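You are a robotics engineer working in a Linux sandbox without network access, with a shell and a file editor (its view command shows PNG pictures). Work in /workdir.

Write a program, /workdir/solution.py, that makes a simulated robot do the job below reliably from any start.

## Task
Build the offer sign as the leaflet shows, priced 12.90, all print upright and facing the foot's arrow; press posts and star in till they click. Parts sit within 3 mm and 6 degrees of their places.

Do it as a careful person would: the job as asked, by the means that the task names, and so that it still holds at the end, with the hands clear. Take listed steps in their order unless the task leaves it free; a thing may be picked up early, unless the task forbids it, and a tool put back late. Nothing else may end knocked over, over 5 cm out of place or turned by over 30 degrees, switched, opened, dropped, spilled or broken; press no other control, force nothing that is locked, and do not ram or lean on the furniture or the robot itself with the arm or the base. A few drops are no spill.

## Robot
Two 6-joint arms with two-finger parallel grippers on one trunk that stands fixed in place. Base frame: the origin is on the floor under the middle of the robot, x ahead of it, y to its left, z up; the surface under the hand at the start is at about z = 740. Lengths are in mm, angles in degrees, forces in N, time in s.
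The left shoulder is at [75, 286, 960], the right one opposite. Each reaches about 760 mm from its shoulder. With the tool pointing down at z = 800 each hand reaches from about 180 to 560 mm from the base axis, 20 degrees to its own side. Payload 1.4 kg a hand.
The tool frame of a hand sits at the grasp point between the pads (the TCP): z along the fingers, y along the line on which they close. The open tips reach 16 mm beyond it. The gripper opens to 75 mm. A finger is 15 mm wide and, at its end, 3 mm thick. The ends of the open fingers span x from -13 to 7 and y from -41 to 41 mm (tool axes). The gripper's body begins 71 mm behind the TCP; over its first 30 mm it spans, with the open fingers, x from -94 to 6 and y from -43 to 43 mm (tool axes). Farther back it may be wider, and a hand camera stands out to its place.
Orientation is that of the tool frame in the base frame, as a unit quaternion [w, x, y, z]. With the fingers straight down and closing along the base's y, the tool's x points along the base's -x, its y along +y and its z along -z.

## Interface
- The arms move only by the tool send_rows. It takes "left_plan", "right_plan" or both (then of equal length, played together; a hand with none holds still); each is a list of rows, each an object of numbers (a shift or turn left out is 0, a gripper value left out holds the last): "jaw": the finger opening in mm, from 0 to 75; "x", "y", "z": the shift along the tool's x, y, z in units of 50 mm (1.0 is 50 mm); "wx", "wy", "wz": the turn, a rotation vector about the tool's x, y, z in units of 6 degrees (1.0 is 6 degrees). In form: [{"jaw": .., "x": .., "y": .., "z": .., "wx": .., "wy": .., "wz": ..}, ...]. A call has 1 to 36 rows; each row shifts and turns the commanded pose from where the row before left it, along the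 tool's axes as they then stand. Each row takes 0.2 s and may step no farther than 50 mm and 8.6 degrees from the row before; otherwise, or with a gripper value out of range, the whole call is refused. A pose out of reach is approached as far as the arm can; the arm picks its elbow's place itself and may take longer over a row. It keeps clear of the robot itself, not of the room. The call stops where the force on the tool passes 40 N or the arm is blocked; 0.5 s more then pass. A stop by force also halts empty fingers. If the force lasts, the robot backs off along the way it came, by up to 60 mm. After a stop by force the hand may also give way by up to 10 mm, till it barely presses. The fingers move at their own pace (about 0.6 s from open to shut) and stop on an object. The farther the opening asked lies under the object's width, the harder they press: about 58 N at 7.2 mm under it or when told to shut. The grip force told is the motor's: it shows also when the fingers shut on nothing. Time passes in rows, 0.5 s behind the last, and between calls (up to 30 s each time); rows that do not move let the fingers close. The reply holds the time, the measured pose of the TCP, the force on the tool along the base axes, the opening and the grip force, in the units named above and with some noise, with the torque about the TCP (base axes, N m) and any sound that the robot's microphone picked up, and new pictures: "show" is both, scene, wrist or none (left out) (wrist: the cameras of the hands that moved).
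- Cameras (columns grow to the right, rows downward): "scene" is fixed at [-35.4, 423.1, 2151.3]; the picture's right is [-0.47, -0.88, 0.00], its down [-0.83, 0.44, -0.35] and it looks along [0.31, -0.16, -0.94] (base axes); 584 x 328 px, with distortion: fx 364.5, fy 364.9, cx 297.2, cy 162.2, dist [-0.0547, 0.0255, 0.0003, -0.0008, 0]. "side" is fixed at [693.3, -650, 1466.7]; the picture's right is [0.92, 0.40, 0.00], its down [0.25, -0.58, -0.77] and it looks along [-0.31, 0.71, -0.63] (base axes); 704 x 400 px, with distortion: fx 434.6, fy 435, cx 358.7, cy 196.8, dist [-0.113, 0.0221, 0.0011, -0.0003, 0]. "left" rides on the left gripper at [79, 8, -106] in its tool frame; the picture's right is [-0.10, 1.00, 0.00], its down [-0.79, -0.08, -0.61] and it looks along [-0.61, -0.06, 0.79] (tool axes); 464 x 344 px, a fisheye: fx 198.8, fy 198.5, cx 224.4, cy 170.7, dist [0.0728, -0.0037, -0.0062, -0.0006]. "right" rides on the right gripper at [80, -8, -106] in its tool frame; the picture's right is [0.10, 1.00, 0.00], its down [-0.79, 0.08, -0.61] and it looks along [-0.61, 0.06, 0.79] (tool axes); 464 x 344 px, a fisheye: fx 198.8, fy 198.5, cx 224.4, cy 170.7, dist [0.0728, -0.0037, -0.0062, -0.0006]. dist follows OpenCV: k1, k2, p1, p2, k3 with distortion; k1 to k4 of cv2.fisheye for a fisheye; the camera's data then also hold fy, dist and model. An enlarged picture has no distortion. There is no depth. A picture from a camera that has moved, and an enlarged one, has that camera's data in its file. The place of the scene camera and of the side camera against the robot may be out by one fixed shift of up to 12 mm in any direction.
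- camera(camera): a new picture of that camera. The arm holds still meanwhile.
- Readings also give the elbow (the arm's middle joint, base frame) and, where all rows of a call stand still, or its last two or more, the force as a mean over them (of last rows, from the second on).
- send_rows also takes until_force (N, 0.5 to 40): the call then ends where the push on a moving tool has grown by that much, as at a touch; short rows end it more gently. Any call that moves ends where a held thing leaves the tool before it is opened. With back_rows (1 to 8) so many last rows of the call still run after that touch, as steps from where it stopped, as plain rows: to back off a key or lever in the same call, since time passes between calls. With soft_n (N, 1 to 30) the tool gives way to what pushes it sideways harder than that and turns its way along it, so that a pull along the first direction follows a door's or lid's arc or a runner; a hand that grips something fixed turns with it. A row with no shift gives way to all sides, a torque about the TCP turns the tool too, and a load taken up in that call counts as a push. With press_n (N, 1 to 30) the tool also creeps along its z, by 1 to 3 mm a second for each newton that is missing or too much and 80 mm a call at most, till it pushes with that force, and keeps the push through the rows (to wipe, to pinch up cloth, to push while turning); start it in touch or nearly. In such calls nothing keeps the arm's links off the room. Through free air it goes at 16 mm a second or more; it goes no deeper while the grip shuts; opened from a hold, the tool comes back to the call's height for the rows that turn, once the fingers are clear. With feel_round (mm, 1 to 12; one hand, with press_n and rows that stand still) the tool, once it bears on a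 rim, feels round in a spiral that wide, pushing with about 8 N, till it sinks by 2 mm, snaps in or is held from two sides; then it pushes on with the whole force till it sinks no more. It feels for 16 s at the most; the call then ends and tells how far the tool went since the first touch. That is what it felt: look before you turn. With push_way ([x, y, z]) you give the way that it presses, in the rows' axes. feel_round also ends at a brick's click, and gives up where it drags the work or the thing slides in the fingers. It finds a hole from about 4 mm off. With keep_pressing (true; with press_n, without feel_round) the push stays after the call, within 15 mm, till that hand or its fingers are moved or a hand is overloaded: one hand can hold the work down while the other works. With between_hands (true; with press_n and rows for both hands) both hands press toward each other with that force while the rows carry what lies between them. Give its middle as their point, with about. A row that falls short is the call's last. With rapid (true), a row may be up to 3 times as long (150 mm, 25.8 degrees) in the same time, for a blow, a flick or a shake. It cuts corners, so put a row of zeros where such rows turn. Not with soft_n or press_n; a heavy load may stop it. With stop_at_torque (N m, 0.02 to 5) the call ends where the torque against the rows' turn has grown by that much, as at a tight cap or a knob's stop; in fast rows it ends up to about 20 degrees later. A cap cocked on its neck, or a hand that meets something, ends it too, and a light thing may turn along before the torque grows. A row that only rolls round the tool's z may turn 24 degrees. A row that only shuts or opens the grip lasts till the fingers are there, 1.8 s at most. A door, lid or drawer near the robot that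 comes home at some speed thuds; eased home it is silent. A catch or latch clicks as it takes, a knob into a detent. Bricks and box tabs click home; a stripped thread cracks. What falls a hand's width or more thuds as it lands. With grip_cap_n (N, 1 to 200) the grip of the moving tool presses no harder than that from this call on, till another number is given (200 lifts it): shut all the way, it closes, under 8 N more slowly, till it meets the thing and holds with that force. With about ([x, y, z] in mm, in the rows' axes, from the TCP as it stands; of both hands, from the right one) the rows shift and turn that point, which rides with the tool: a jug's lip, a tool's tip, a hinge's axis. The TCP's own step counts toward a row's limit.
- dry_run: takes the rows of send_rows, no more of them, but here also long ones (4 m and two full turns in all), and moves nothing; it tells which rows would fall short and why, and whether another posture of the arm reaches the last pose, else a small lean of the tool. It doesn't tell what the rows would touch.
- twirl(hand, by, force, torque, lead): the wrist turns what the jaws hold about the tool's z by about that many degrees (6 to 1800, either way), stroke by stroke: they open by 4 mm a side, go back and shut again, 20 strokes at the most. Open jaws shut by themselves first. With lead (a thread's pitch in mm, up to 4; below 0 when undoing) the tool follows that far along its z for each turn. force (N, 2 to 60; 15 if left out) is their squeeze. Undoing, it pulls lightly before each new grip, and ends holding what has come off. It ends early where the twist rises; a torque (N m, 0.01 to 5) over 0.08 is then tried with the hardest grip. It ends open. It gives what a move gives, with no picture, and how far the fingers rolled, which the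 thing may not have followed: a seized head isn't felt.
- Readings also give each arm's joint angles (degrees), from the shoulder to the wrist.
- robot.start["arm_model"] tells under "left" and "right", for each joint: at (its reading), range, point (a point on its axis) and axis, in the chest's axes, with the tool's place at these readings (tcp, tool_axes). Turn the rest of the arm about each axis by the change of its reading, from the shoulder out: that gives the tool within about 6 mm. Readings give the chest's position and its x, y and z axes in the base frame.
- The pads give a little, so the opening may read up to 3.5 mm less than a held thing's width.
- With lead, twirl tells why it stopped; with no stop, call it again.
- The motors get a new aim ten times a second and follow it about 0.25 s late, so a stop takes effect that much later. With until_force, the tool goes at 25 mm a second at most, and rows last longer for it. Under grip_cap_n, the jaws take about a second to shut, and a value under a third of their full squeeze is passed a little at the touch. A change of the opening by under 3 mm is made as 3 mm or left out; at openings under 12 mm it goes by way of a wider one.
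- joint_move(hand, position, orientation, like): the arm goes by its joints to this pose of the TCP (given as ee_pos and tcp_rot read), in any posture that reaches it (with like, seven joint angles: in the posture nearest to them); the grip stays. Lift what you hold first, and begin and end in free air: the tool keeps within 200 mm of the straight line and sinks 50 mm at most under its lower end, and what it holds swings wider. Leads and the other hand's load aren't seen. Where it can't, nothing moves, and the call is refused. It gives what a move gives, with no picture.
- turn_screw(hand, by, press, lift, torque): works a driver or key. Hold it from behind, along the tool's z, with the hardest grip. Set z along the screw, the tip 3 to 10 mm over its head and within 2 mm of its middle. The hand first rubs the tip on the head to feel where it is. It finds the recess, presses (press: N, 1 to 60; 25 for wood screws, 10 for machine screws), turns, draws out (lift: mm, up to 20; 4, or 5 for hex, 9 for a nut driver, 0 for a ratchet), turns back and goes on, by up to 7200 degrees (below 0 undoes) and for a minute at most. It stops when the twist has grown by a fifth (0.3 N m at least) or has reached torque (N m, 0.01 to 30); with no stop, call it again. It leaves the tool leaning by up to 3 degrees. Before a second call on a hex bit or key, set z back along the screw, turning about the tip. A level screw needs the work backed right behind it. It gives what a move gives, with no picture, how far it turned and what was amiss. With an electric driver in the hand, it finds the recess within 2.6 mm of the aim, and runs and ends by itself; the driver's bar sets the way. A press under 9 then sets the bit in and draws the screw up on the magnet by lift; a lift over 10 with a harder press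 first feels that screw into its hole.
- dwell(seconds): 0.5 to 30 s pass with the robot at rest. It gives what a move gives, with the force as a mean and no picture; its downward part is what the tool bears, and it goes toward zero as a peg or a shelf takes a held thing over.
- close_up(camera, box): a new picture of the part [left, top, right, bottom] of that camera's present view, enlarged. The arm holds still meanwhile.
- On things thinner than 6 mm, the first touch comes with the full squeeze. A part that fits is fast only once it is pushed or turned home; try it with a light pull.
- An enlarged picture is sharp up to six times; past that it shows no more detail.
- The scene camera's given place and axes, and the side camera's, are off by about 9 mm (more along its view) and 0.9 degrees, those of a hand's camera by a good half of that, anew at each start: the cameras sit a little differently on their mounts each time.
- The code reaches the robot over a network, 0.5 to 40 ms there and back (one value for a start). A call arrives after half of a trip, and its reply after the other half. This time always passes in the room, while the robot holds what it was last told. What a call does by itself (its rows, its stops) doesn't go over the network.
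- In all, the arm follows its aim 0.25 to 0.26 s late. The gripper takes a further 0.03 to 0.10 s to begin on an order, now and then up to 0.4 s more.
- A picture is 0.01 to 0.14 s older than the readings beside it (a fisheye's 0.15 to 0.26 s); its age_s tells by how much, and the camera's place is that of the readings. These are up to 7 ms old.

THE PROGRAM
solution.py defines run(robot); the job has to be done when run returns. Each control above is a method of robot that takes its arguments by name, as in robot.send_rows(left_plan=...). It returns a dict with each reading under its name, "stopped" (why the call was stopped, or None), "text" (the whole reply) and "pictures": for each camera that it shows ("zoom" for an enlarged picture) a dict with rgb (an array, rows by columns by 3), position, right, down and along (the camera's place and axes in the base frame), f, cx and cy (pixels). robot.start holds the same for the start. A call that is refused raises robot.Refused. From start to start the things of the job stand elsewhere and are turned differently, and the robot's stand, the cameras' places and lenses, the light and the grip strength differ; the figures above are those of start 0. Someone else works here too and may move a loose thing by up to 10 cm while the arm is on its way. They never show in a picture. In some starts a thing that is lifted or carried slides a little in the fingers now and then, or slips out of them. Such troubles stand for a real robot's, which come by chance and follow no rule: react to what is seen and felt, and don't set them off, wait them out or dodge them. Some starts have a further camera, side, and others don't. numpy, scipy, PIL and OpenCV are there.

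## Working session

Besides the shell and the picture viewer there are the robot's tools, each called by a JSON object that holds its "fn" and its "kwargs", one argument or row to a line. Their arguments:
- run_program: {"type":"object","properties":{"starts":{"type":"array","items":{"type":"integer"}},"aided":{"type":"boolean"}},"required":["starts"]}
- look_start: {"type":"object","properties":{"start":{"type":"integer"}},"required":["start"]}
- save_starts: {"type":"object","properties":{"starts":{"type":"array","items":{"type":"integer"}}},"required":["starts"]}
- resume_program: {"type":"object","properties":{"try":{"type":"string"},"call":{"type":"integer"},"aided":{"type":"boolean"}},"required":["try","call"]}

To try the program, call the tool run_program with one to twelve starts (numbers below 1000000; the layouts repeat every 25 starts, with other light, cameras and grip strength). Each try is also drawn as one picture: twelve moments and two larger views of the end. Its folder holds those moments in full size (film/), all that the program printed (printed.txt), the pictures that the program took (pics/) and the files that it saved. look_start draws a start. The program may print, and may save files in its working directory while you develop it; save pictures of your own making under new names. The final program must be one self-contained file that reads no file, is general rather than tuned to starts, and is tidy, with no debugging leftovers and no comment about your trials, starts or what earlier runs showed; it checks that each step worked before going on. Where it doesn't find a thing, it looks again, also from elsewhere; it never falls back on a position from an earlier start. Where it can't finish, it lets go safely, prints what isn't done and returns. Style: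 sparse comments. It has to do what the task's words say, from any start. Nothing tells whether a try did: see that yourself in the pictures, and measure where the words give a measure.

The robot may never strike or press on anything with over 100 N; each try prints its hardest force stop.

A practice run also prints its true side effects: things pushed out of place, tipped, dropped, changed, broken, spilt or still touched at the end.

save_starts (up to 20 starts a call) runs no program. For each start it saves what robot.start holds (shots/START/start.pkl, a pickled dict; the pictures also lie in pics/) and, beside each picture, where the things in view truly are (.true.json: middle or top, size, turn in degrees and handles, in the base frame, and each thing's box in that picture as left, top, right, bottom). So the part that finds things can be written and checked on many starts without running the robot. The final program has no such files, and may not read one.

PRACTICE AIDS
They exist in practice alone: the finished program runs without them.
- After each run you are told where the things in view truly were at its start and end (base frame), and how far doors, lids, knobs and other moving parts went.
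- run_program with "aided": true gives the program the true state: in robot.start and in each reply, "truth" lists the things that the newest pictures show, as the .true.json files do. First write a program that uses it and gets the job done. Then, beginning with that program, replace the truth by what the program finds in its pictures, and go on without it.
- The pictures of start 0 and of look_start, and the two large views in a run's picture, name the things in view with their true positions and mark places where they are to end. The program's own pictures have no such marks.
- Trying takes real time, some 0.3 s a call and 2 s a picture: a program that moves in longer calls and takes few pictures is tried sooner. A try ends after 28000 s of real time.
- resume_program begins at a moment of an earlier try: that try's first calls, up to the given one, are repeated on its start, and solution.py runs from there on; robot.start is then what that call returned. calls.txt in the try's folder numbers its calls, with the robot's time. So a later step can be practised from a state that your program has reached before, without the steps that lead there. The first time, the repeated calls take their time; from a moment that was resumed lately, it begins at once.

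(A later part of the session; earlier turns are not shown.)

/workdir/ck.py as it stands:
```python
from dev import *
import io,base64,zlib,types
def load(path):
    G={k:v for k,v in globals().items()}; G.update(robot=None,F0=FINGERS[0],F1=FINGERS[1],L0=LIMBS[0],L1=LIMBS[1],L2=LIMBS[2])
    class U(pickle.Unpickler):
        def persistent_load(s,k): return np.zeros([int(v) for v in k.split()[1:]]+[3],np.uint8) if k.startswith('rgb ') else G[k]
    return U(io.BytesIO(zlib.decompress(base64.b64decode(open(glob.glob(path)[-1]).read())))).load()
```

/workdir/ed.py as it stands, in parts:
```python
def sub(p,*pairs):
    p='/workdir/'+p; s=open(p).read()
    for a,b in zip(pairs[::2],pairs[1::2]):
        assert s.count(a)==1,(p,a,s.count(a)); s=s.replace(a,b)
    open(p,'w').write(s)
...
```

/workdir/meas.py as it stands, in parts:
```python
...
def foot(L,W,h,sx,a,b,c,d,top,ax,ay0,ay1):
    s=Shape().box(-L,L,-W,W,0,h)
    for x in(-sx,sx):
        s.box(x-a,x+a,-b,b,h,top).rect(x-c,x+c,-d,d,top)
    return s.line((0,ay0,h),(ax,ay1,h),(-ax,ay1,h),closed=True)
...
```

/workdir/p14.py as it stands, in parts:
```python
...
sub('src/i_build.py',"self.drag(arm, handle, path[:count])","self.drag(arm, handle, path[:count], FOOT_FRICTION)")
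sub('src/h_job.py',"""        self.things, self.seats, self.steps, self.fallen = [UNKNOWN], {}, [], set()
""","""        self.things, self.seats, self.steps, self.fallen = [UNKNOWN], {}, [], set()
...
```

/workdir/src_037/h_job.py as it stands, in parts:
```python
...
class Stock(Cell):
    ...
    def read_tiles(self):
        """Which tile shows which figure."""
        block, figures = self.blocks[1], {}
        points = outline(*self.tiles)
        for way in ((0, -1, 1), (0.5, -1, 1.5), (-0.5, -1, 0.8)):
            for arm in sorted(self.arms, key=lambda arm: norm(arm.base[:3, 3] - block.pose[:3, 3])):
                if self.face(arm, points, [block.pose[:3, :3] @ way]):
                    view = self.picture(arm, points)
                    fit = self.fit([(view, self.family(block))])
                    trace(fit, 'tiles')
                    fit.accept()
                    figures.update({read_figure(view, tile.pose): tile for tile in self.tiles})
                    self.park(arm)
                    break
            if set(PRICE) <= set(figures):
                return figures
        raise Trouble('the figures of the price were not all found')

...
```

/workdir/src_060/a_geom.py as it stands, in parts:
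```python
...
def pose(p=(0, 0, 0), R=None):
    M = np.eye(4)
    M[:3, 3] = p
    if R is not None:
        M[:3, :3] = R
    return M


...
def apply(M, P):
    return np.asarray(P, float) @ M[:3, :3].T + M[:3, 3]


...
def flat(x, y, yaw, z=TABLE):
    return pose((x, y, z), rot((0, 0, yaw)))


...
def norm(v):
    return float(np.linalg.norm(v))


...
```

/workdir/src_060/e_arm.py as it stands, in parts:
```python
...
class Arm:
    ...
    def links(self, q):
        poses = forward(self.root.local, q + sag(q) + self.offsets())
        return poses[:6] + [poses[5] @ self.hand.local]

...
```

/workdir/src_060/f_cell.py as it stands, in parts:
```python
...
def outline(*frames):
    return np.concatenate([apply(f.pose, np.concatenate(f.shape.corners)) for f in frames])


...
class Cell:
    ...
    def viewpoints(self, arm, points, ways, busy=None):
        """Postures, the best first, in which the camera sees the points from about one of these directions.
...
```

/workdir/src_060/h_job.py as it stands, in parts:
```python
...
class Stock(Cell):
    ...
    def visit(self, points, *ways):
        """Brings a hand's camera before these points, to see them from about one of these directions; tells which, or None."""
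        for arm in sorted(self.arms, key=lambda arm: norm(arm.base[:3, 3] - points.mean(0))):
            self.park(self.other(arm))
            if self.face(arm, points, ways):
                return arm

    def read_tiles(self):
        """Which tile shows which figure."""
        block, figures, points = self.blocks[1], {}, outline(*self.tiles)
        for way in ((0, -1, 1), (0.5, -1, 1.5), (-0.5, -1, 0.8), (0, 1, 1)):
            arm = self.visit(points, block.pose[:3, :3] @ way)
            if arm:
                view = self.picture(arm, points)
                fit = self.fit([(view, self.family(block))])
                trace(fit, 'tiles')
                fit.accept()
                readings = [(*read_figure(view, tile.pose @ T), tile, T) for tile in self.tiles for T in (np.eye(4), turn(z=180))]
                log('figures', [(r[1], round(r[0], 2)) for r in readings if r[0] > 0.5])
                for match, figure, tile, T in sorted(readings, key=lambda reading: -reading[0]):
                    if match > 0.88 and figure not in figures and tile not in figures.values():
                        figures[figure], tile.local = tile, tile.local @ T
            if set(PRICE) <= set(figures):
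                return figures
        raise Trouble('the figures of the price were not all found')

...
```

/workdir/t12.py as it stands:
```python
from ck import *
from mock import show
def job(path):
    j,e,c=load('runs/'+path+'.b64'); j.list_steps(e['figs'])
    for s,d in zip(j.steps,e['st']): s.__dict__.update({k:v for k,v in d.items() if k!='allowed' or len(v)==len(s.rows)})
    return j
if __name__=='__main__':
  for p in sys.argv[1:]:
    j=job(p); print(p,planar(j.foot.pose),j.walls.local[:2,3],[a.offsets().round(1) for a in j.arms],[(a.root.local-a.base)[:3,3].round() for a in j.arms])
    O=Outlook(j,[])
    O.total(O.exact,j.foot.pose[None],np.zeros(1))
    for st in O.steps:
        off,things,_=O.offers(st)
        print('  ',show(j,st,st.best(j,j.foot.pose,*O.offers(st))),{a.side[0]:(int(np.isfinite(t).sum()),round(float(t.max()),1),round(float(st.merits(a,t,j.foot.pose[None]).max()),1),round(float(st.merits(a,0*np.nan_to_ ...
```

View /workdir/v/m.png

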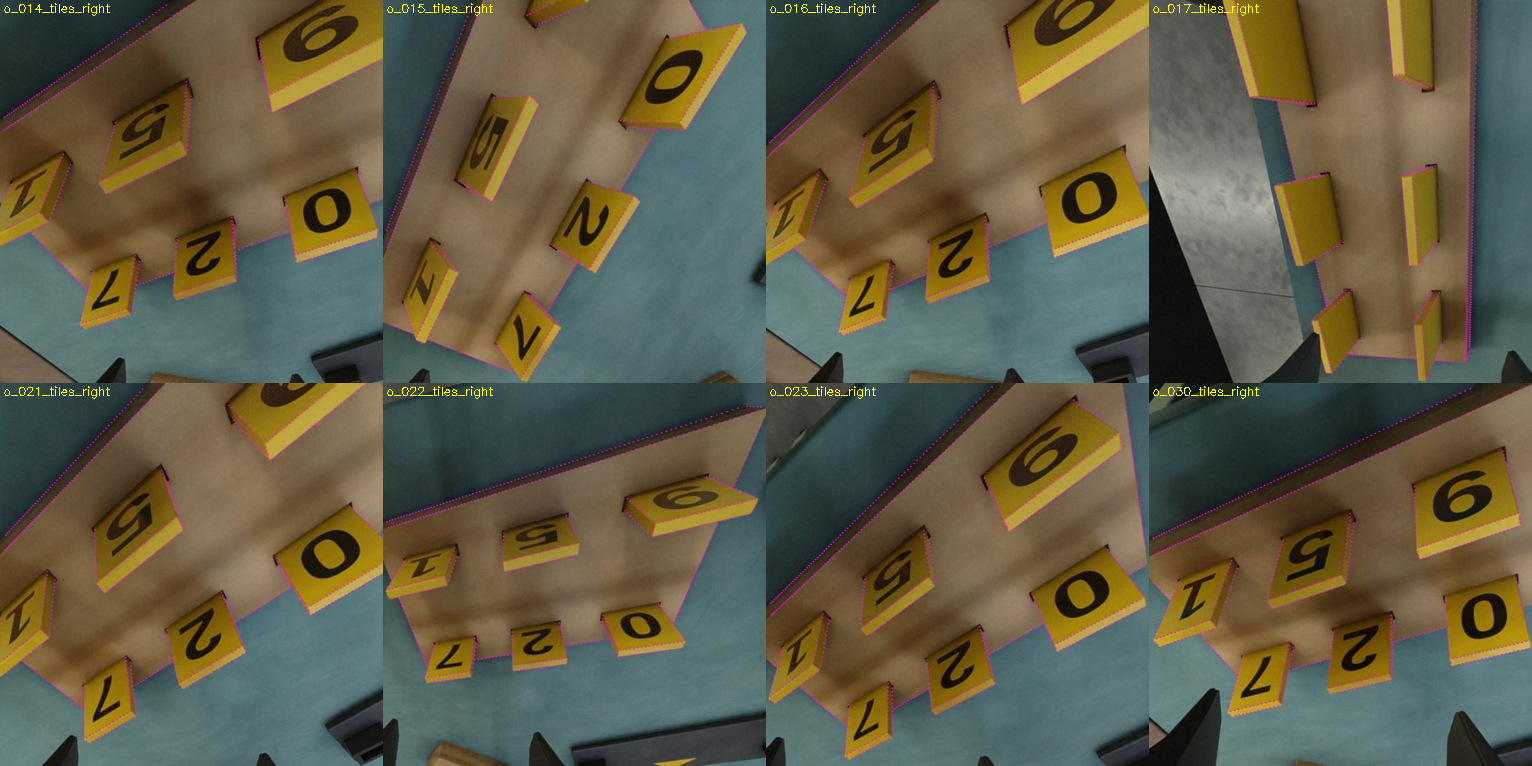

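```bash
cd /workdir; sed -n 222,263p src/f_cell.py; grep -n "def picture" -A26 src/f_cell.py; grep -h "figures \[" runs/063_start3*/log.txt runs/05[4-8]_start*/log.txt runs/061*/log.txt | wc -l; for d in runs/063_start3* runs/05[04-8]_start* runs/061*; do echo -n "${d#runs/}:$(grep -c 'figures \[' $d/log.txt 2>/dev/null) "; done
```

```text
    def viewpoints(self, arm, points, ways, busy=None):
        """Postures, the best first, in which the camera sees the points from about one of these directions.

        busy: postures that the other arm is going to take."""
        middle, count = (points.max(0) + points.min(0)) / 2, 12000
        ways = np.array(ways) / np.linalg.norm(ways, axis=1)[:, None]
        d = ways[self.rng.integers(len(ways), size=count)] + self.rng.normal(0, 0.5, (count, 3))
        d /= np.linalg.norm(d, axis=1)[:, None]
        stretch, askance = self.rng.uniform(1, 2.4, count), self.rng.uniform(-35, 35, count)
        side = cross(d, self.rng.normal(size=(count, 3)))
        side /= np.linalg.norm(side, axis=1)[:, None]
        C = np.tile(np.eye(4), (count, 1, 1))
        C[:, :3] = np.dstack([side, cross(side, d), -d, middle + d * stretch[:, None] * max(140, 0.7 * norm(np.ptp(points, axis=0)))])
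        q = arm.posture(C @ spin(0, self.rng.uniform(-36, -12, count)) @ spin(1, askance) @ inv(arm.camera.local))
        merit = (d @ ways.T).max(1) - 0.2 * stretch - (askance / 90) ** 2 - np.abs(q - arm.q).sum(1) / 2000
        order = np.array([k for k in np.argsort(-merit) if room(q[k]) > 3 and d[k, 2] > 0.1], int)
        other, safe = self.other(arm), []
        Q, s = other.balls(other.q if busy is None else np.vstack([other.q, busy]), load=other.load(), shoulder=True)
        while len(order) and len(safe) < 30:
            batch, order = order[:80], order[80:]
            gap = self.clearance(arm, q[batch], load=arm.load(), alone=True)
            gap = np.minimum(gap, apart(*arm.balls(q[batch], shoulder=True), Q, s))
            merit[batch] -= np.maximum(60 - gap, 0) / 100
            safe += list(batch[gap > 32])
        for k in safe:
            eye = C[k, :3, 3]
            length = np.linalg.norm(points - eye, axis=1)
            depth = cast(eye, (points - eye) / length[:, None], self.things + [other.hand, *other.fingers])[0]
            blocked = (cdist(np.linspace(eye, middle, 12), Q[0][s > 16]) - s[s > 16]).min() < 5
            merit[k] -= 0.7 * np.mean(depth < length - 25) + blocked
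        return list(q[sorted(safe, key=lambda k: -merit[k])])

    def stations(self, arm):
        """Postures in which an arm holds its load well clear over the table, within the other arm's reach."""
        G = np.tile(np.eye(4), (4000, 1, 1))
        G[:, :3, :3] = Rotation.from_quat(self.rng.normal(size=(len(G), 4))).as_matrix()
        G[:, :3, 3] = self.rng.uniform((280, -220, TABLE + 110), (580, 260, TABLE + 400), (len(G), 3))
        q = arm.posture(G)
        q = q[(room(q) > 10) & (inset(self.table, G[:, :3, 3]) > 80)]
        return q[self.clearance(arm, q, load=arm.load(), alone=True) > 35]

120:    def picture(self, eye, points):
121-        """An enlarged view of these points, from a hand's camera or (with the cell as eye) from the scene camera."""
122-        box = zoom_box(eye.lens, apply(inv(eye.camera.pose), points), 0.08 if eye is self else 0.17)
123-        return View(self.call('close_up', camera=eye.camera.name, box=box)['pictures']['zoom'], eye.camera)
124-
125-    def fit(self, jobs, tries=500):
126-        return Fit(self.belief, jobs, self.things + self.hands(), tries)
127-
128-    def clearance(self, arm, q, opening=None, load=None, things=None, alone=False):
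129-        """For each posture, the room round the arm and its load; alone: once the other arm is parked."""
130-        P, r = arm.balls(q, opening, load)
131-        gap = gaps(P, r, (self.without(arm.held) if things is None else things) + [STAND, self.walls])
132-        upper, hand = arm.links(np.atleast_2d(q))[1], (r > 12.5) & (r < 35)
133-        spine = np.concatenate([spread(upper, beads((0, 0, 0), (0, 0, 180), 30)), upper[:, None, :3, 3] - [0, 0, 40]], axis=1)
134-        gap = np.minimum(gap, (np.linalg.norm(P[:, hand, None] - spine[:, None], axis=-1).min(2) - r[hand]).min(1) - 50)
135-        other = self.other(arm)
136-        if alone:
137-            return np.minimum(gap, apart(P, r, *other.balls(PARKS[0] * other.mirror, shoulder=True)))
138-        return np.minimum(gap, apart(*arm.balls(q, opening, load, True), *other.balls(other.q, shoulder=True)))
139-
140-    def over_table(self, arm, q):
141-        """How far inside the table's edge a load is carried."""
142-        return inset(self.table, arm.links(q)[-1][..., :3, 3]) if arm.held else np.inf
143-
144-    def route(self, arm, goal, opening=None, margin=22):
145-        """Postures that lead to the goal clear of everything, or None."""
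146-        def space(q):
42
063_start313:2 063_start314:1 063_start315:1 063_start316:1 063_start317:1 063_start318:1 063_start319:1 063_start320:1 063_start321:2 063_start322:1 063_start323:11 063_start324:1 050_start100:3 050_start101:1 050_start102:1 050_start103:1 050_start104:1 050_start105:1 050_start106:1 050_start107:1 050_start108:2 050_start109:1 050_start110:1 050_start112:1 054_start38:1 054_start41:1 054_start66:1 054_start91:1 055_start91:0 056_start91:0 057_start116:1 057_start128:1 057_start131:1 057_start141:1 058_start166:1 058_start191:1 058_start216:1 058_start241:1 061_start266:1 061_start275:3 061_start277:1 061_start289:1 
```

```bash
cd /workdir; cat > t29.py <<'EOF'
from t12 import *
j=job('061_start266/ck_0116_step0')
block=j.blocks[1]
for tile in j.tiles: tile.local=j.homes[tile][1]
for place in ((288,-229,-85),(311,-191,-101),(250,-229,-90)):
  block.local=flat(place[0],place[1],place[2])
  j.foot.local=flat(516,-21,107)
  print(place)
  for tiles in (j.tiles,j.tiles[:3]):
    for way in ((0,-1,1),(0.5,-1,0.6),(-0.5,-1,0.6),(0,-1,0.3)):
      out=[]
      for _ in range(3):
        arm=j.arms[1]; qs=j.viewpoints(arm,outline(*tiles),[block.pose[:3,:3]@way])
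        if not qs: out.append(None); continue
        eye=(arm.links(qs[0])[-1]@arm.camera.local)[:3,3]
        P=np.array([apply(t.pose,(0,0,38)) for t in j.tiles[:3]]); d=P-eye; d/=np.linalg.norm(d,axis=1)[:,None]
        out.append((d@block.pose[:3,1]).round(2))
      print('  ',len(tiles),way,*out)
EOF
python3 t29.py
```

```text
(288, -229, -85)
   6 (0, -1, 1) [0.36 0.37 0.33] [0.34 0.34 0.3 ] [0.35 0.36 0.32]
   6 (0.5, -1, 0.6) [0.31 0.37 0.43] [0.25 0.31 0.37] [0.29 0.37 0.41]
   6 (-0.5, -1, 0.6) [0.46 0.42 0.37] [0.31 0.3  0.25] [0.35 0.35 0.31]
   6 (0, -1, 0.3) [0.42 0.42 0.39] [0.44 0.45 0.4 ] [0.48 0.46 0.41]
   3 (0, -1, 1) [0.44 0.44 0.4 ] [0.32 0.33 0.3 ] [0.28 0.29 0.27]
   3 (0.5, -1, 0.6) [0.29 0.36 0.43] [0.35 0.41 0.48] [0.32 0.38 0.44]
   3 (-0.5, -1, 0.6) [0.58 0.52 0.46] [0.51 0.49 0.44] [0.6  0.57 0.51]
   3 (0, -1, 0.3) [0.67 0.64 0.58] [0.55 0.52 0.47] [0.53 0.5  0.44]
(311, -191, -101)
   6 (0, -1, 1) [0.29 0.34 0.34] [0.38 0.42 0.41] [0.44 0.47 0.45]
   6 (0.5, -1, 0.6) [0.46 0.5  0.5 ] [0.38 0.43 0.43] [0.46 0.5  0.49]
   6 (-0.5, -1, 0.6) [0.52 0.5  0.44] [0.49 0.47 0.4 ] [0.47 0.45 0.39]
   6 (0, -1, 0.3) [0.58 0.61 0.6 ] [0.52 0.55 0.53] [0.52 0.54 0.51]
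   3 (0, -1, 1) [0.44 0.48 0.48] [0.42 0.46 0.46] [0.42 0.44 0.42]
   3 (0.5, -1, 0.6) [0.44 0.47 0.46] [0.33 0.38 0.4 ] [0.5  0.54 0.54]
   3 (-0.5, -1, 0.6) [0.69 0.66 0.6 ] [0.55 0.53 0.48] [0.61 0.6  0.56]
   3 (0, -1, 0.3) [0.68 0.7  0.69] [0.67 0.67 0.63] [0.6  0.62 0.6 ]
(250, -229, -90)
   6 (0, -1, 1) [0.3  0.29 0.26] [0.25 0.25 0.23] [0.27 0.28 0.25]
   6 (0.5, -1, 0.6) [0.22 0.26 0.3 ] [0.15 0.18 0.21] [0.13 0.16 0.19]
   6 (-0.5, -1, 0.6) [0.37 0.35 0.31] [0.59 0.55 0.49] [0.28 0.26 0.22]
   6 (0, -1, 0.3) [0.48 0.46 0.41] [0.33 0.31 0.28] [0.32 0.31 0.27]
   3 (0, -1, 1) [0.47 0.46 0.42] [0.32 0.31 0.27] [0.45 0.43 0.39]
   3 (0.5, -1, 0.6) [0.19 0.22 0.25] [0.18 0.21 0.24] [0.26 0.3  0.35]
   3 (-0.5, -1, 0.6) [0.52 0.5  0.45] [0.45 0.41 0.36] [0.63 0.6  0.55]
   3 (0, -1, 0.3) [0.45 0.43 0.39] [0.48 0.47 0.43] [0.6  0.57 0.51]
```

```bash
cd /workdir; python3 - <<'EOF'
from ed import *
sub('src/h_job.py',"""        block, figures, points = self.blocks[1], {}, outline(*self.tiles)
        for way in ((0, -1, 1), (0.5, -1, 1.5), (-0.5, -1, 0.8), (0, 1, 1)):
            arm = self.visit(points, block.pose[:3, :3] @ way)
""","""        block, figures = self.blocks[1], {}
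        for way in ((0, -1, 1), (0, -1, 0.3), (-0.5, -1, 0.6), (0.5, -1, 1.5), (0, 1, 1), (0, 1, 0.3)):
            points = outline(*[tile for tile in self.tiles if tile not in figures.values()])
            arm = self.visit(points, block.pose[:3, :3] @ way)
""")
EOF
sed -n '/def read_tiles/,/raise Trouble/p' src/h_job.py; python3 mk.py src/dbg.py ex/e9.py
```

```text
    def read_tiles(self):
        """Which tile shows which figure."""
        block, figures = self.blocks[1], {}
        for way in ((0, -1, 1), (0, -1, 0.3), (-0.5, -1, 0.6), (0.5, -1, 1.5), (0, 1, 1), (0, 1, 0.3)):
            points = outline(*[tile for tile in self.tiles if tile not in figures.values()])
            arm = self.visit(points, block.pose[:3, :3] @ way)
            if arm:
                view = self.picture(arm, points)
                fit = self.fit([(view, self.family(block))])
                trace(fit, 'tiles')
                fit.accept()
                readings = [(*read_figure(view, tile.pose @ T), tile, T) for tile in self.tiles for T in (np.eye(4), turn(z=180))]
                log('figures', [(r[1], round(r[0], 2)) for r in readings if r[0] > 0.5])
                for match, figure, tile, T in sorted(readings, key=lambda reading: -reading[0]):
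                    if match > 0.88 and figure not in figures and tile not in figures.values():
                        figures[figure], tile.local = tile, tile.local @ T
            if set(PRICE) <= set(figures):
                return figures
        raise Trouble('the figures of the price were not all found')
```

{"fn": "run_program", "kwargs": {
  "starts": [313,314,315,316,317,318,319,320,321,322,323,324],
  "aided": true
}}

```text
start 313: the program ran to its end; ended at 2170 s after 1185 calls; force stops 0; side effects: none; picture: runs/064_start313/film.png
truly, at the start (base frame, mm): sign foot middle [397.0, 151.0, 757.0], turned 97.0 degrees; name slat middle [518.0, 458.0, 769.0], turned -81.0 degrees; header slat middle [573.0, 467.0, 769.0], turned -81.0 degrees; price cassette middle [349.0, 459.0, 778.0], turned -121.0 degrees; figure nine tile middle [465.0, -74.0, 780.0], turned -103.0 degrees; figure one tile middle [435.0, -210.0, 780.0], turned -103.0 degrees; figure zero tile middle [528.0, -87.0, 780.0], turned -103.0 degrees; figure two tile middle [512.0, -156.0, 780.0], turned -103.0 degrees; top rail middle [537.0, 154.0, 749.0], turned -72.0 degrees; sign post middle [688.0, -214.0, 846.0], turned -87.0 degrees; sign post middle [684.0, -134.0, 846.0], turned -87.0 degrees; sale star middle [464.0, 449.0, 788.0], turned -81.0 degrees; figure five tile middle [450.0, -142.0, 780.0], turned -103.0 degrees; tile block middle [481.0, -149.0, 751.0], turned -103.0 degrees; figure seven tile middle [497.0, -224.0, 780.0], turned -103.0 degrees; slat block middle [518.0, 458.0, 750.0], turned -81.0 degrees
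truly, at the end (base frame, mm): sign foot middle [392.0, 85.0, 757.0], turned 160.0 degrees; name slat middle [391.0, 86.0, 795.0], turned 160.0 degrees; header slat middle [392.0, 85.0, 913.0], turned 160.0 degrees; price cassette middle [392.0, 86.0, 854.0], turned 160.0 degrees; figure nine tile middle [369.0, 95.0, 856.0], turned 160.0 degrees; figure one tile middle [455.0, 63.0, 856.0], turned 160.0 degrees; figure zero tile middle [330.0, 109.0, 856.0], turned 160.0 degrees; figure two tile middle [415.0, 78.0, 856.0], turned 160.0 degrees; top rail middle [392.0, 86.0, 945.0], turned -20.0 degrees; sign post middle [292.0, 122.0, 851.0], turned -20.0 degrees; sign post middle [491.0, 49.0, 851.0], turned -21.0 degrees; sale star middle [392.0, 86.0, 983.0], turned 160.0 degrees
[468 975s] DROP price cassette [380.1 141.8 963.2]
[814 1533s] DROP tile [425.8 -46.7 901.1]
The sign is built.

start 314: the program ran to its end; ended at 1812 s after 960 calls; force stops 0; side effects: none; picture: runs/064_start314/film.png
truly, at the start (base frame, mm): sign foot middle [496.0, 90.0, 757.0], turned 2.0 degrees; name slat middle [437.0, 437.0, 769.0], turned -67.0 degrees; header slat middle [487.0, 458.0, 769.0], turned -67.0 degrees; price cassette middle [254.0, 402.0, 778.0], turned -95.0 degrees; figure nine tile middle [336.0, -175.0, 780.0], turned -93.0 degrees; figure one tile middle [328.0, -315.0, 780.0], turned -93.0 degrees; figure zero tile middle [400.0, -179.0, 780.0], turned -93.0 degrees; figure two tile middle [396.0, -249.0, 780.0], turned -93.0 degrees; top rail middle [284.0, 13.0, 749.0], turned 105.0 degrees; sign post middle [506.0, -305.0, 846.0], turned -82.0 degrees; sign post middle [494.0, -226.0, 846.0], turned -82.0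 degrees; sale star middle [387.0, 415.0, 788.0], turned -67.0 degrees; figure five tile middle [332.0, -245.0, 780.0], turned -93.0 degrees; tile block middle [364.0, -247.0, 751.0], turned -93.0 degrees; figure seven tile middle [391.0, -319.0, 780.0], turned -93.0 degrees; post block middle [500.0, -265.0, 757.0], turned -82.0 degrees
truly, at the end (base frame, mm): sign foot middle [353.0, 89.0, 757.0], turned -111.0 degrees; name slat middle [353.0, 89.0, 795.0], turned -111.0 degrees; header slat middle [353.0, 89.0, 913.0], turned -111.0 degrees; price cassette middle [353.0, 90.0, 854.0], turned -111.0 degrees; figure nine tile middle [342.0, 68.0, 856.0], turned -111.0 degrees; figure one tile middle [376.0, 152.0, 856.0], turned -111.0 degrees; figure zero tile middle [329.0, 28.0, 856.0], turned -111.0 degrees; figure two tile middle [362.0, 113.0, 856.0], turned -111.0 degrees; top rail middle [352.0, 89.0, 945.0], turned -111.0 degrees; sign post middle [391.0, 188.0, 851.0], turned -111.0 degrees; sign post middle [315.0, -10.0, 851.0], turned 69.0 degrees; sale star middle [352.0, 89.0, 983.0], turned -112.0 degrees; end cap middle [299.0, -632.0, 751.0], turned -178.0 degrees
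[166 375s] DROP post [500.1  74.2 978. ]
[611 1116s] DROP header slat [408.7  77.7 988.2]
The sign is built.

start 315: the program ran to its end; ended at 1578 s after 904 calls; force stops 0; side effects: none; picture: runs/064_start315/film.png
truly, at the start (base frame, mm): sign foot middle [496.0, -71.0, 757.0], turned 18.0 degrees; name slat middle [526.0, 313.0, 769.0], turned -88.0 degrees; header slat middle [581.0, 314.0, 769.0], turned -88.0 degrees; price cassette middle [347.0, 303.0, 778.0], turned -94.0 degrees; figure nine tile middle [342.0, -280.0, 780.0], turned -74.0 degrees; figure one tile middle [381.0, -415.0, 780.0], turned -74.0 degrees; figure zero tile middle [403.0, -263.0, 780.0], turned -74.0 degrees; figure two tile middle [423.0, -330.0, 780.0], turned -74.0 degrees; top rail middle [500.0, 139.0, 749.0], turned -6.0 degrees; sign post middle [596.0, -441.0, 846.0], turned -89.0 degrees; sign post middle [594.0, -361.0, 846.0], turned -89.0 degrees; sale star middle [471.0, 311.0, 788.0], turned -88.0 degrees; figure five tile middle [361.0, -348.0, 780.0], turned -74.0 degrees; tile block middle [392.0, -339.0, 751.0], turned -74.0 degrees; figure seven tile middle [442.0, -397.0, 780.0], turned -74.0 degrees; slat block middle [526.0, 313.0, 750.0], turned -88.0 degrees
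truly, at the end (base frame, mm): sign foot middle [426.0, 4.0, 757.0], turned -37.0 degrees; name slat middle [425.0, 4.0, 795.0], turned -37.0 degrees; header slat middle [426.0, 4.0, 913.0], turned -37.0 degrees; price cassette middle [426.0, 4.0, 854.0], turned -37.0 degrees; figure nine tile middle [446.0, -11.0, 856.0], turned -37.0 degrees; figure one tile middle [373.0, 44.0, 856.0], turned -37.0 degrees; figure zero tile middle [480.0, -36.0, 856.0], turned -37.0 degrees; figure two tile middle [407.0, 19.0, 856.0], turned -37.0 degrees; top rail middle [425.0, 4.0, 945.0], turned -37.0 degrees; sign post middle [341.0, 68.0, 851.0], turned -37.0 degrees; sign post middle [511.0, -59.0, 851.0], turned -37.0 degrees; sale star middle [425.0, 4.0, 983.0], turned -37.0 degrees
[340 656s] DROP tile [ 463.1 -133.5  937.1]
[759 1309s] DROP star [503.7 245.7 895.8]
The sign is built.

start 316: the program ran to its end; ended at 2651 s after 1409 calls; force stops 0; side effects: none; picture: runs/064_start316/film.png
truly, at the start (base frame, mm): sign foot middle [551.0, 130.0, 757.0], turned 0.0 degrees; name slat middle [606.0, 352.0, 769.0], turned -90.0 degrees; header slat middle [661.0, 351.0, 769.0], turned -90.0 degrees; price cassette middle [472.0, 335.0, 778.0], turned -75.0 degrees; figure nine tile middle [390.0, -143.0, 780.0], turned -90.0 degrees; figure one tile middle [390.0, -283.0, 780.0], turned -90.0 degrees; figure zero tile middle [454.0, -143.0, 780.0], turned -90.0 degrees; figure two tile middle [454.0, -213.0, 780.0], turned -90.0 degrees; top rail middle [358.0, 99.0, 749.0], turned 108.0 degrees; sign post middle [582.0, -397.0, 846.0], turned -127.0 degrees; sign post middle [630.0, -333.0, 846.0], turned -127.0 degrees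; sale star middle [551.0, 352.0, 788.0], turned -90.0 degrees; figure seven tile middle [454.0, -283.0, 780.0], turned -90.0 degrees; end cap middle [399.0, -682.0, 751.0], turned -178.0 degrees; figure five tile middle [390.0, -213.0, 780.0], turned -90.0 degrees; end cap middle [459.0, -682.0, 751.0], turned -178.0 degrees
truly, at the end (base frame, mm): sign foot middle [430.0, -3.0, 757.0], turned 150.0 degrees; name slat middle [430.0, -2.0, 795.0], turned 150.0 degrees; header slat middle [430.0, -3.0, 913.0], turned 150.0 degrees; price cassette middle [430.0, -3.0, 854.0], turned 150.0 degrees; figure nine tile middle [409.0, 9.0, 856.0], turned 150.0 degrees; figure one tile middle [487.0, -37.0, 856.0], turned 150.0 degrees; figure zero tile middle [372.0, 31.0, 856.0], turned 149.0 degrees; figure two tile middle [450.0, -15.0, 856.0], turned 150.0 degrees; top rail middle [483.0, -78.0, 763.0], turned 154.0 degrees; sign post middle [338.0, 51.0, 851.0], turned 150.0 degrees; sign post middle [521.0, -56.0, 851.0], turned 149.0 degrees; sale star middle [465.0, 273.0, 771.0], turned -93.0 degrees
[167 422s] DROP post [ 478.5 -243.   972.4]
[1063 1985s] DROP star [536.1 167.4 933.3]
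Had to stop: the foot is not where it was
Not done: star

start 317: the program ran to its end; ended at 1808 s after 1020 calls; force stops 0; side effects: none; picture: runs/064_start317/film.png
truly, at the start (base frame, mm): sign foot middle [503.0, 149.0, 757.0], turned 170.0 degrees; name slat middle [498.0, 397.0, 769.0], turned -80.0 degrees; header slat middle [553.0, 407.0, 769.0], turned -80.0 degrees; price cassette middle [283.0, 411.0, 778.0], turned -86.0 degrees; figure nine tile middle [301.0, -155.0, 780.0], turned -74.0 degrees; figure one tile middle [340.0, -290.0, 780.0], turned -74.0 degrees; figure zero tile middle [362.0, -137.0, 780.0], turned -74.0 degrees; figure two tile middle [382.0, -204.0, 780.0], turned -74.0 degrees; top rail middle [580.0, -40.0, 749.0], turned -169.0 degrees; sign post middle [578.0, -341.0, 846.0], turned -77.0 degrees; sign post middle [560.0, -264.0, 846.0], turned -77.0 degrees; sale star middle [444.0, 388.0, 788.0], turned -80.0 degrees; figure five tile middle [320.0, -223.0, 780.0], turned -74.0 degrees; tile block middle [351.0, -213.0, 751.0], turned -74.0 degrees; figure seven tile middle [402.0, -272.0, 780.0], turned -74.0 degrees; slat block middle [498.0, 397.0, 750.0], turned -80.0 degrees
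truly, at the end (base frame, mm): sign foot middle [426.0, -14.0, 757.0], turned 152.0 degrees; name slat middle [426.0, -14.0, 795.0], turned 152.0 degrees; header slat middle [425.0, -14.0, 913.0], turned 152.0 degrees; price cassette middle [425.0, -15.0, 854.0], turned 152.0 degrees; figure nine tile middle [403.0, -4.0, 856.0], turned 152.0 degrees; figure one tile middle [484.0, -46.0, 856.0], turned 152.0 degrees; figure zero tile middle [367.0, 17.0, 856.0], turned 152.0 degrees; figure two tile middle [446.0, -26.0, 856.0], turned 152.0 degrees; top rail middle [425.0, -14.0, 945.0], turned 152.0 degrees; sign post middle [332.0, 36.0, 851.0], turned -28.0 degrees; sign post middle [519.0, -64.0, 851.0], turned -28.0 degrees; sale star middle [425.0, -14.0, 983.0], turned 152.0 degrees
[356 746s] DROP tile [ 412.4 -191.6  926.4]
[856 1512s] DROP star [ 451.1   54.  1007.3]
The sign is built.

start 318: the program ran to its end; ended at 2067 s after 1125 calls; force stops 0; side effects: sign five on the floor; picture: runs/064_start318/film.png
truly, at the start (base frame, mm): sign foot middle [442.0, 45.0, 757.0], turned 41.0 degrees; name slat middle [491.0, 377.0, 769.0], turned -91.0 degrees; header slat middle [546.0, 376.0, 769.0], turned -91.0 degrees; price cassette middle [361.0, 287.0, 778.0], turned -104.0 degrees; figure nine tile middle [440.0, -181.0, 780.0], turned -87.0 degrees; figure one tile middle [446.0, -321.0, 780.0], turned -87.0 degrees; figure zero tile middle [504.0, -178.0, 780.0], turned -87.0 degrees; figure two tile middle [507.0, -248.0, 780.0], turned -87.0 degrees; top rail middle [637.0, 210.0, 749.0], turned -91.0 degrees; sign post middle [727.0, -282.0, 846.0], turned -53.0 degrees; sign post middle [678.0, -219.0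, 846.0], turned -53.0 degrees; sale star middle [436.0, 378.0, 788.0], turned -91.0 degrees; end cap middle [399.0, -632.0, 751.0], turned -178.0 degrees; end cap middle [459.0, -632.0, 751.0], turned -178.0 degrees; figure five tile middle [443.0, -251.0, 780.0], turned -87.0 degrees; figure seven tile middle [510.0, -318.0, 780.0], turned -87.0 degrees
truly, at the end (base frame, mm): sign foot middle [411.0, 1.0, 757.0], turned 136.0 degrees; name slat middle [411.0, 1.0, 795.0], turned 136.0 degrees; header slat middle [412.0, 0.0, 913.0], turned 136.0 degrees; price cassette middle [411.0, 0.0, 854.0], turned 136.0 degrees; figure nine tile middle [394.0, 16.0, 856.0], turned 136.0 degrees; figure one tile middle [459.0, -47.0, 856.0], turned 136.0 degrees; figure zero tile middle [363.0, 46.0, 856.0], turned 136.0 degrees; figure two tile middle [428.0, -17.0, 856.0], turned 136.0 degrees; top rail middle [411.0, 1.0, 945.0], turned -44.0 degrees; sign post middle [487.0, -73.0, 851.0], turned -44.0 degrees; sign post middle [335.0, 75.0, 851.0], turned -45.0 degrees; sale star middle [411.0, 1.0, 983.0], turned 137.0 degrees
[413 808s] DROP tile [ 476.4 -205.9  889.6]
[735 1339s] DROP header slat [430.   41.  988.4]
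The sign is built.

start 319: the program ran to its end; ended at 1694 s after 940 calls; force stops 0; side effects: none; picture: runs/064_start319/film.png
truly, at the start (base frame, mm): sign foot middle [683.0, 18.0, 757.0], turned 1.0 degrees; name slat middle [494.0, 349.0, 769.0], turned -94.0 degrees; header slat middle [549.0, 345.0, 769.0], turned -94.0 degrees; price cassette middle [349.0, 419.0, 778.0], turned -93.0 degrees; figure nine tile middle [433.0, -135.0, 780.0], turned -119.0 degrees; figure one tile middle [365.0, -258.0, 780.0], turned -119.0 degrees; figure zero tile middle [489.0, -166.0, 780.0], turned -119.0 degrees; figure two tile middle [455.0, -227.0, 780.0], turned -119.0 degrees; top rail middle [447.0, 84.0, 749.0], turned -118.0 degrees; sign post middle [669.0, -328.0, 846.0], turned -102.0 degrees; sign post middle [685.0, -250.0, 846.0], turned -102.0 degrees; sale star middle [439.0, 353.0, 788.0], turned -94.0 degrees; figure seven tile middle [422.0, -288.0, 780.0], turned -119.0 degrees; end cap middle [399.0, -632.0, 751.0], turned -178.0 degrees; end cap middle [459.0, -632.0, 751.0], turned -178.0 degrees; figure five tile middle [399.0, -196.0, 780.0], turned -119.0 degrees
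truly, at the end (base frame, mm): sign foot middle [440.0, -11.0, 757.0], turned 147.0 degrees; name slat middle [440.0, -12.0, 795.0], turned 147.0 degrees; header slat middle [440.0, -11.0, 913.0], turned 148.0 degrees; price cassette middle [440.0, -12.0, 854.0], turned 147.0 degrees; figure nine tile middle [420.0, 1.0, 856.0], turned 147.0 degrees; figure one tile middle [495.0, -48.0, 856.0], turned 147.0 degrees; figure zero tile middle [383.0, 24.0, 856.0], turned 147.0 degrees; figure two tile middle [460.0, -25.0, 856.0], turned 147.0 degrees; top rail middle [439.0, -11.0, 945.0], turned 147.0 degrees; sign post middle [529.0, -68.0, 851.0], turned 147.0 degrees; sign post middle [350.0, 46.0, 851.0], turned -32.0 degrees; sale star middle [439.0, -11.0, 983.0], turned 147.0 degrees
[253 532s] DROP post [ 538.7 -111.   935.9]
[455 892s] DROP price cassette [404.8  76.2 967.6]
The sign is built.

start 320: the program ran to its end; ended at 1935 s after 1031 calls; force stops 0; side effects: none; picture: runs/064_start320/film.png
truly, at the start (base frame, mm): sign foot middle [624.0, -78.0, 757.0], turned 177.0 degrees; name slat middle [385.0, 441.0, 769.0], turned -88.0 degrees; header slat middle [440.0, 443.0, 769.0], turned -88.0 degrees; price cassette middle [236.0, 340.0, 778.0], turned -90.0 degrees; figure nine tile middle [293.0, -116.0, 780.0], turned -101.0 degrees; figure one tile middle [267.0, -253.0, 780.0], turned -101.0 degrees; figure zero tile middle [356.0, -128.0, 780.0], turned -101.0 degrees; figure two tile middle [343.0, -197.0, 780.0], turned -101.0 degrees; top rail middle [409.0, 117.0, 749.0], turned 117.0 degrees; sign post middle [581.0, -297.0, 846.0], turned -82.0 degrees; sign post middle [570.0, -218.0, 846.0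], turned -82.0 degrees; sale star middle [330.0, 439.0, 788.0], turned -88.0 degrees; figure five tile middle [280.0, -184.0, 780.0], turned -101.0 degrees; figure seven tile middle [329.0, -265.0, 780.0], turned -101.0 degrees; tile block middle [311.0, -191.0, 751.0], turned -101.0 degrees; slat block middle [385.0, 441.0, 750.0], turned -88.0 degrees
truly, at the end (base frame, mm): sign foot middle [397.0, 29.0, 757.0], turned 150.0 degrees; name slat middle [397.0, 29.0, 795.0], turned 150.0 degrees; header slat middle [396.0, 30.0, 913.0], turned 150.0 degrees; price cassette middle [397.0, 29.0, 854.0], turned 150.0 degrees; figure nine tile middle [375.0, 40.0, 856.0], turned 150.0 degrees; figure one tile middle [455.0, -5.0, 856.0], turned 149.0 degrees; figure zero tile middle [340.0, 62.0, 856.0], turned 150.0 degrees; figure two tile middle [418.0, 17.0, 856.0], turned 150.0 degrees; top rail middle [397.0, 30.0, 945.0], turned 150.0 degrees; sign post middle [488.0, -24.0, 851.0], turned -30.0 degrees; sign post middle [305.0, 83.0, 851.0], turned -30.0 degrees; sale star middle [397.0, 30.0, 983.0], turned 150.0 degrees
[406 774s] DROP tile [338.9  26.1 945.5]
[724 1424s] DROP tile [ 356.3 -157.3  886.1]
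The sign is built.

start 321: the program ran to its end; ended at 1618 s after 904 calls; force stops 0; side effects: none; picture: runs/064_start321/film.png
truly, at the start (base frame, mm): sign foot middle [646.0, -44.0, 757.0], turned 177.0 degrees; name slat middle [494.0, 377.0, 769.0], turned -115.0 degrees; header slat middle [544.0, 353.0, 769.0], turned -115.0 degrees; price cassette middle [326.0, 404.0, 778.0], turned -86.0 degrees; figure nine tile middle [424.0, -149.0, 780.0], turned -100.0 degrees; figure one tile middle [401.0, -287.0, 780.0], turned -100.0 degrees; figure zero tile middle [487.0, -160.0, 780.0], turned -100.0 degrees; figure two tile middle [476.0, -229.0, 780.0], turned -100.0 degrees; top rail middle [303.0, -66.0, 749.0], turned -86.0 degrees; sign post middle [632.0, -292.0, 846.0], turned -127.0 degrees; sign post middle [680.0, -228.0, 846.0], turned -127.0 degrees; sale star middle [444.0, 400.0, 788.0], turned -115.0 degrees; end cap middle [349.0, -632.0, 751.0], turned -178.0 degrees; end cap middle [409.0, -632.0, 751.0], turned -178.0 degrees; slat block middle [494.0, 377.0, 750.0], turned -115.0 degrees; figure seven tile middle [464.0, -298.0, 780.0], turned -100.0 degrees
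truly, at the end (base frame, mm): sign foot middle [394.0, 38.0, 757.0], turned 150.0 degrees; name slat middle [394.0, 38.0, 795.0], turned 150.0 degrees; header slat middle [394.0, 38.0, 913.0], turned 150.0 degrees; price cassette middle [394.0, 37.0, 854.0], turned 150.0 degrees; figure nine tile middle [372.0, 48.0, 856.0], turned 150.0 degrees; figure one tile middle [452.0, 4.0, 856.0], turned 150.0 degrees; figure zero tile middle [336.0, 69.0, 856.0], turned 150.0 degrees; figure two tile middle [415.0, 25.0, 856.0], turned 151.0 degrees; top rail middle [393.0, 37.0, 945.0], turned -30.0 degrees; sign post middle [486.0, -15.0, 851.0], turned 150.0 degrees; sign post middle [302.0, 90.0, 851.0], turned -29.0 degrees; sale star middle [393.0, 37.0, 983.0], turned -30.0 degrees
[351 691s] DROP tile [383.6 -93.5 897.2]
[743 1330s] DROP star [445.5 158.7 973.5]
The sign is built.

start 322: the program ran to its end; ended at 1709 s after 922 calls; force stops 0; side effects: none; picture: runs/064_start322/film.png
truly, at the start (base frame, mm): sign foot middle [501.0, 8.0, 757.0], turned -55.0 degrees; name slat middle [468.0, 366.0, 769.0], turned -90.0 degrees; header slat middle [523.0, 366.0, 769.0], turned -90.0 degrees; price cassette middle [328.0, 352.0, 778.0], turned -92.0 degrees; figure nine tile middle [352.0, -203.0, 780.0], turned -73.0 degrees; figure one tile middle [394.0, -337.0, 780.0], turned -73.0 degrees; figure zero tile middle [413.0, -184.0, 780.0], turned -73.0 degrees; figure two tile middle [434.0, -251.0, 780.0], turned -73.0 degrees; top rail middle [336.0, 92.0, 749.0], turned -101.0 degrees; sign post middle [635.0, -358.0, 846.0], turned -74.0 degrees; sign post middle [613.0, -281.0, 846.0], turned -74.0 degrees;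 sale star middle [413.0, 366.0, 788.0], turned -90.0 degrees; figure five tile middle [373.0, -270.0, 780.0], turned -73.0 degrees; tile block middle [404.0, -261.0, 751.0], turned -73.0 degrees; figure seven tile middle [455.0, -318.0, 780.0], turned -73.0 degrees; slat block middle [468.0, 366.0, 750.0], turned -90.0 degrees
truly, at the end (base frame, mm): sign foot middle [377.0, 24.0, 757.0], turned -16.0 degrees; name slat middle [377.0, 24.0, 795.0], turned -16.0 degrees; header slat middle [377.0, 24.0, 913.0], turned -16.0 degrees; price cassette middle [377.0, 24.0, 854.0], turned -16.0 degrees; figure nine tile middle [400.0, 17.0, 856.0], turned -16.0 degrees; figure one tile middle [313.0, 42.0, 856.0], turned -16.0 degrees; figure zero tile middle [440.0, 5.0, 856.0], turned -16.0 degrees; figure two tile middle [353.0, 31.0, 856.0], turned -16.0 degrees; top rail middle [377.0, 25.0, 945.0], turned 164.0 degrees; sign post middle [275.0, 54.0, 851.0], turned -16.0 degrees; sign post middle [479.0, -6.0, 851.0], turned -16.0 degrees; sale star middle [377.0, 25.0, 983.0], turned -16.0 degrees
[301 626s] DROP name slat [467.8 333.7 873.6]
[458 925s] DROP price cassette [389.2 282.5 872.4]
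The sign is built.

start 323: the program ran to its end; ended at 1483 s after 814 calls; force stops 0; side effects: none; picture: runs/064_start323/film.png
truly, at the start (base frame, mm): sign foot middle [516.0, -21.0, 757.0], turned 107.0 degrees; name slat middle [481.0, 364.0, 769.0], turned -104.0 degrees; header slat middle [535.0, 350.0, 769.0], turned -104.0 degrees; price cassette middle [285.0, 273.0, 778.0], turned -100.0 degrees; figure nine tile middle [250.0, -163.0, 780.0], turned -85.0 degrees; figure one tile middle [262.0, -302.0, 780.0], turned -85.0 degrees; figure zero tile middle [313.0, -157.0, 780.0], turned -85.0 degrees; figure two tile middle [320.0, -227.0, 780.0], turned -85.0 degrees; top rail middle [326.0, -2.0, 749.0], turned 49.0 degrees; sign post middle [543.0, -341.0, 846.0], turned -125.0 degrees; sign post middle [588.0, -275.0, 846.0], turned -125.0 degrees; sale star middle [428.0, 377.0, 788.0], turned -104.0 degrees; figure five tile middle [256.0, -232.0, 780.0], turned -85.0 degrees; figure seven tile middle [326.0, -296.0, 780.0], turned -85.0 degrees; tile block middle [288.0, -229.0, 751.0], turned -85.0 degrees; post block middle [565.0, -308.0, 757.0], turned -125.0 degrees
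truly, at the end (base frame, mm): sign foot middle [396.0, 36.0, 757.0], turned 138.0 degrees; name slat middle [396.0, 37.0, 795.0], turned 138.0 degrees; header slat middle [397.0, 37.0, 913.0], turned 138.0 degrees; price cassette middle [396.0, 36.0, 854.0], turned 138.0 degrees; figure nine tile middle [379.0, 53.0, 856.0], turned 138.0 degrees; figure one tile middle [446.0, -9.0, 856.0], turned 138.0 degrees; figure zero tile middle [347.0, 81.0, 856.0], turned 138.0 degrees; figure two tile middle [414.0, 20.0, 856.0], turned 138.0 degrees; top rail middle [396.0, 37.0, 945.0], turned 138.0 degrees; sign post middle [318.0, 108.0, 851.0], turned -42.0 degrees; sign post middle [475.0, -35.0, 851.0], turned 138.0 degrees; sale star middle [396.0, 37.0, 983.0], turned 139.0 degrees; figure five tile middle [256.0, -232.0, 780.0], turned -85.0 degrees; figure seven tile middle [326.0, -296.0, 780.0], turned -85.0 degrees; end cap middle [299.0, -632.0, 751.0], turned -178.0 degrees
[186 401s] DROP post [389.4 -68.5 958.4]
[508 966s] DROP tile [ 351.4 -134.7  918.2]
The sign is built.

start 324: the program ran to its end; ended at 1656 s after 893 calls; force stops 0; side effects: none; picture: runs/064_start324/film.png
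truly, at the start (base frame, mm): sign foot middle [599.0, -90.0, 757.0], turned 74.0 degrees; name slat middle [481.0, 240.0, 769.0], turned -60.0 degrees; header slat middle [529.0, 267.0, 769.0], turned -60.0 degrees; price cassette middle [233.0, 302.0, 778.0], turned -87.0 degrees; figure nine tile middle [318.0, -158.0, 780.0], turned -95.0 degrees; figure one tile middle [307.0, -297.0, 780.0], turned -95.0 degrees; figure zero tile middle [382.0, -163.0, 780.0], turned -95.0 degrees; figure two tile middle [376.0, -233.0, 780.0], turned -95.0 degrees; top rail middle [241.0, -154.0, 749.0], turned 93.0 degrees; sign post middle [501.0, -384.0, 846.0], turned -114.0 degrees; sign post middle [534.0, -311.0, 846.0], turned -114.0 degrees; sale star middle [433.0, 213.0, 788.0], turned -60.0 degrees; figure five tile middle [312.0, -228.0, 780.0], turned -95.0 degrees; figure seven tile middle [370.0, -303.0, 780.0], turned -95.0 degrees; tile block middle [344.0, -230.0, 751.0], turned -95.0 degrees; post block middle [518.0, -347.0, 757.0], turned -114.0 degrees
truly, at the end (base frame, mm): sign foot middle [370.0, 25.0, 757.0], turned -28.0 degrees; name slat middle [370.0, 25.0, 795.0], turned -28.0 degrees; header slat middle [370.0, 25.0, 913.0], turned -28.0 degrees; price cassette middle [370.0, 25.0, 854.0], turned -28.0 degrees; figure nine tile middle [391.0, 14.0, 856.0], turned -27.0 degrees; figure one tile middle [311.0, 56.0, 856.0], turned -28.0 degrees; figure zero tile middle [429.0, -5.0, 856.0], turned -27.0 degrees; figure two tile middle [349.0, 37.0, 856.0], turned -28.0 degrees; top rail middle [370.0, 25.0, 945.0], turned 152.0 degrees; sign post middle [276.0, 74.0, 851.0], turned -28.0 degrees; sign post middle [464.0, -25.0, 851.0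], turned 152.0 degrees; sale star middle [370.0, 25.0, 983.0], turned -27.0 degrees
[525 958s] DROP header slat [550.4 104.7 964. ]
The sign is built.
```

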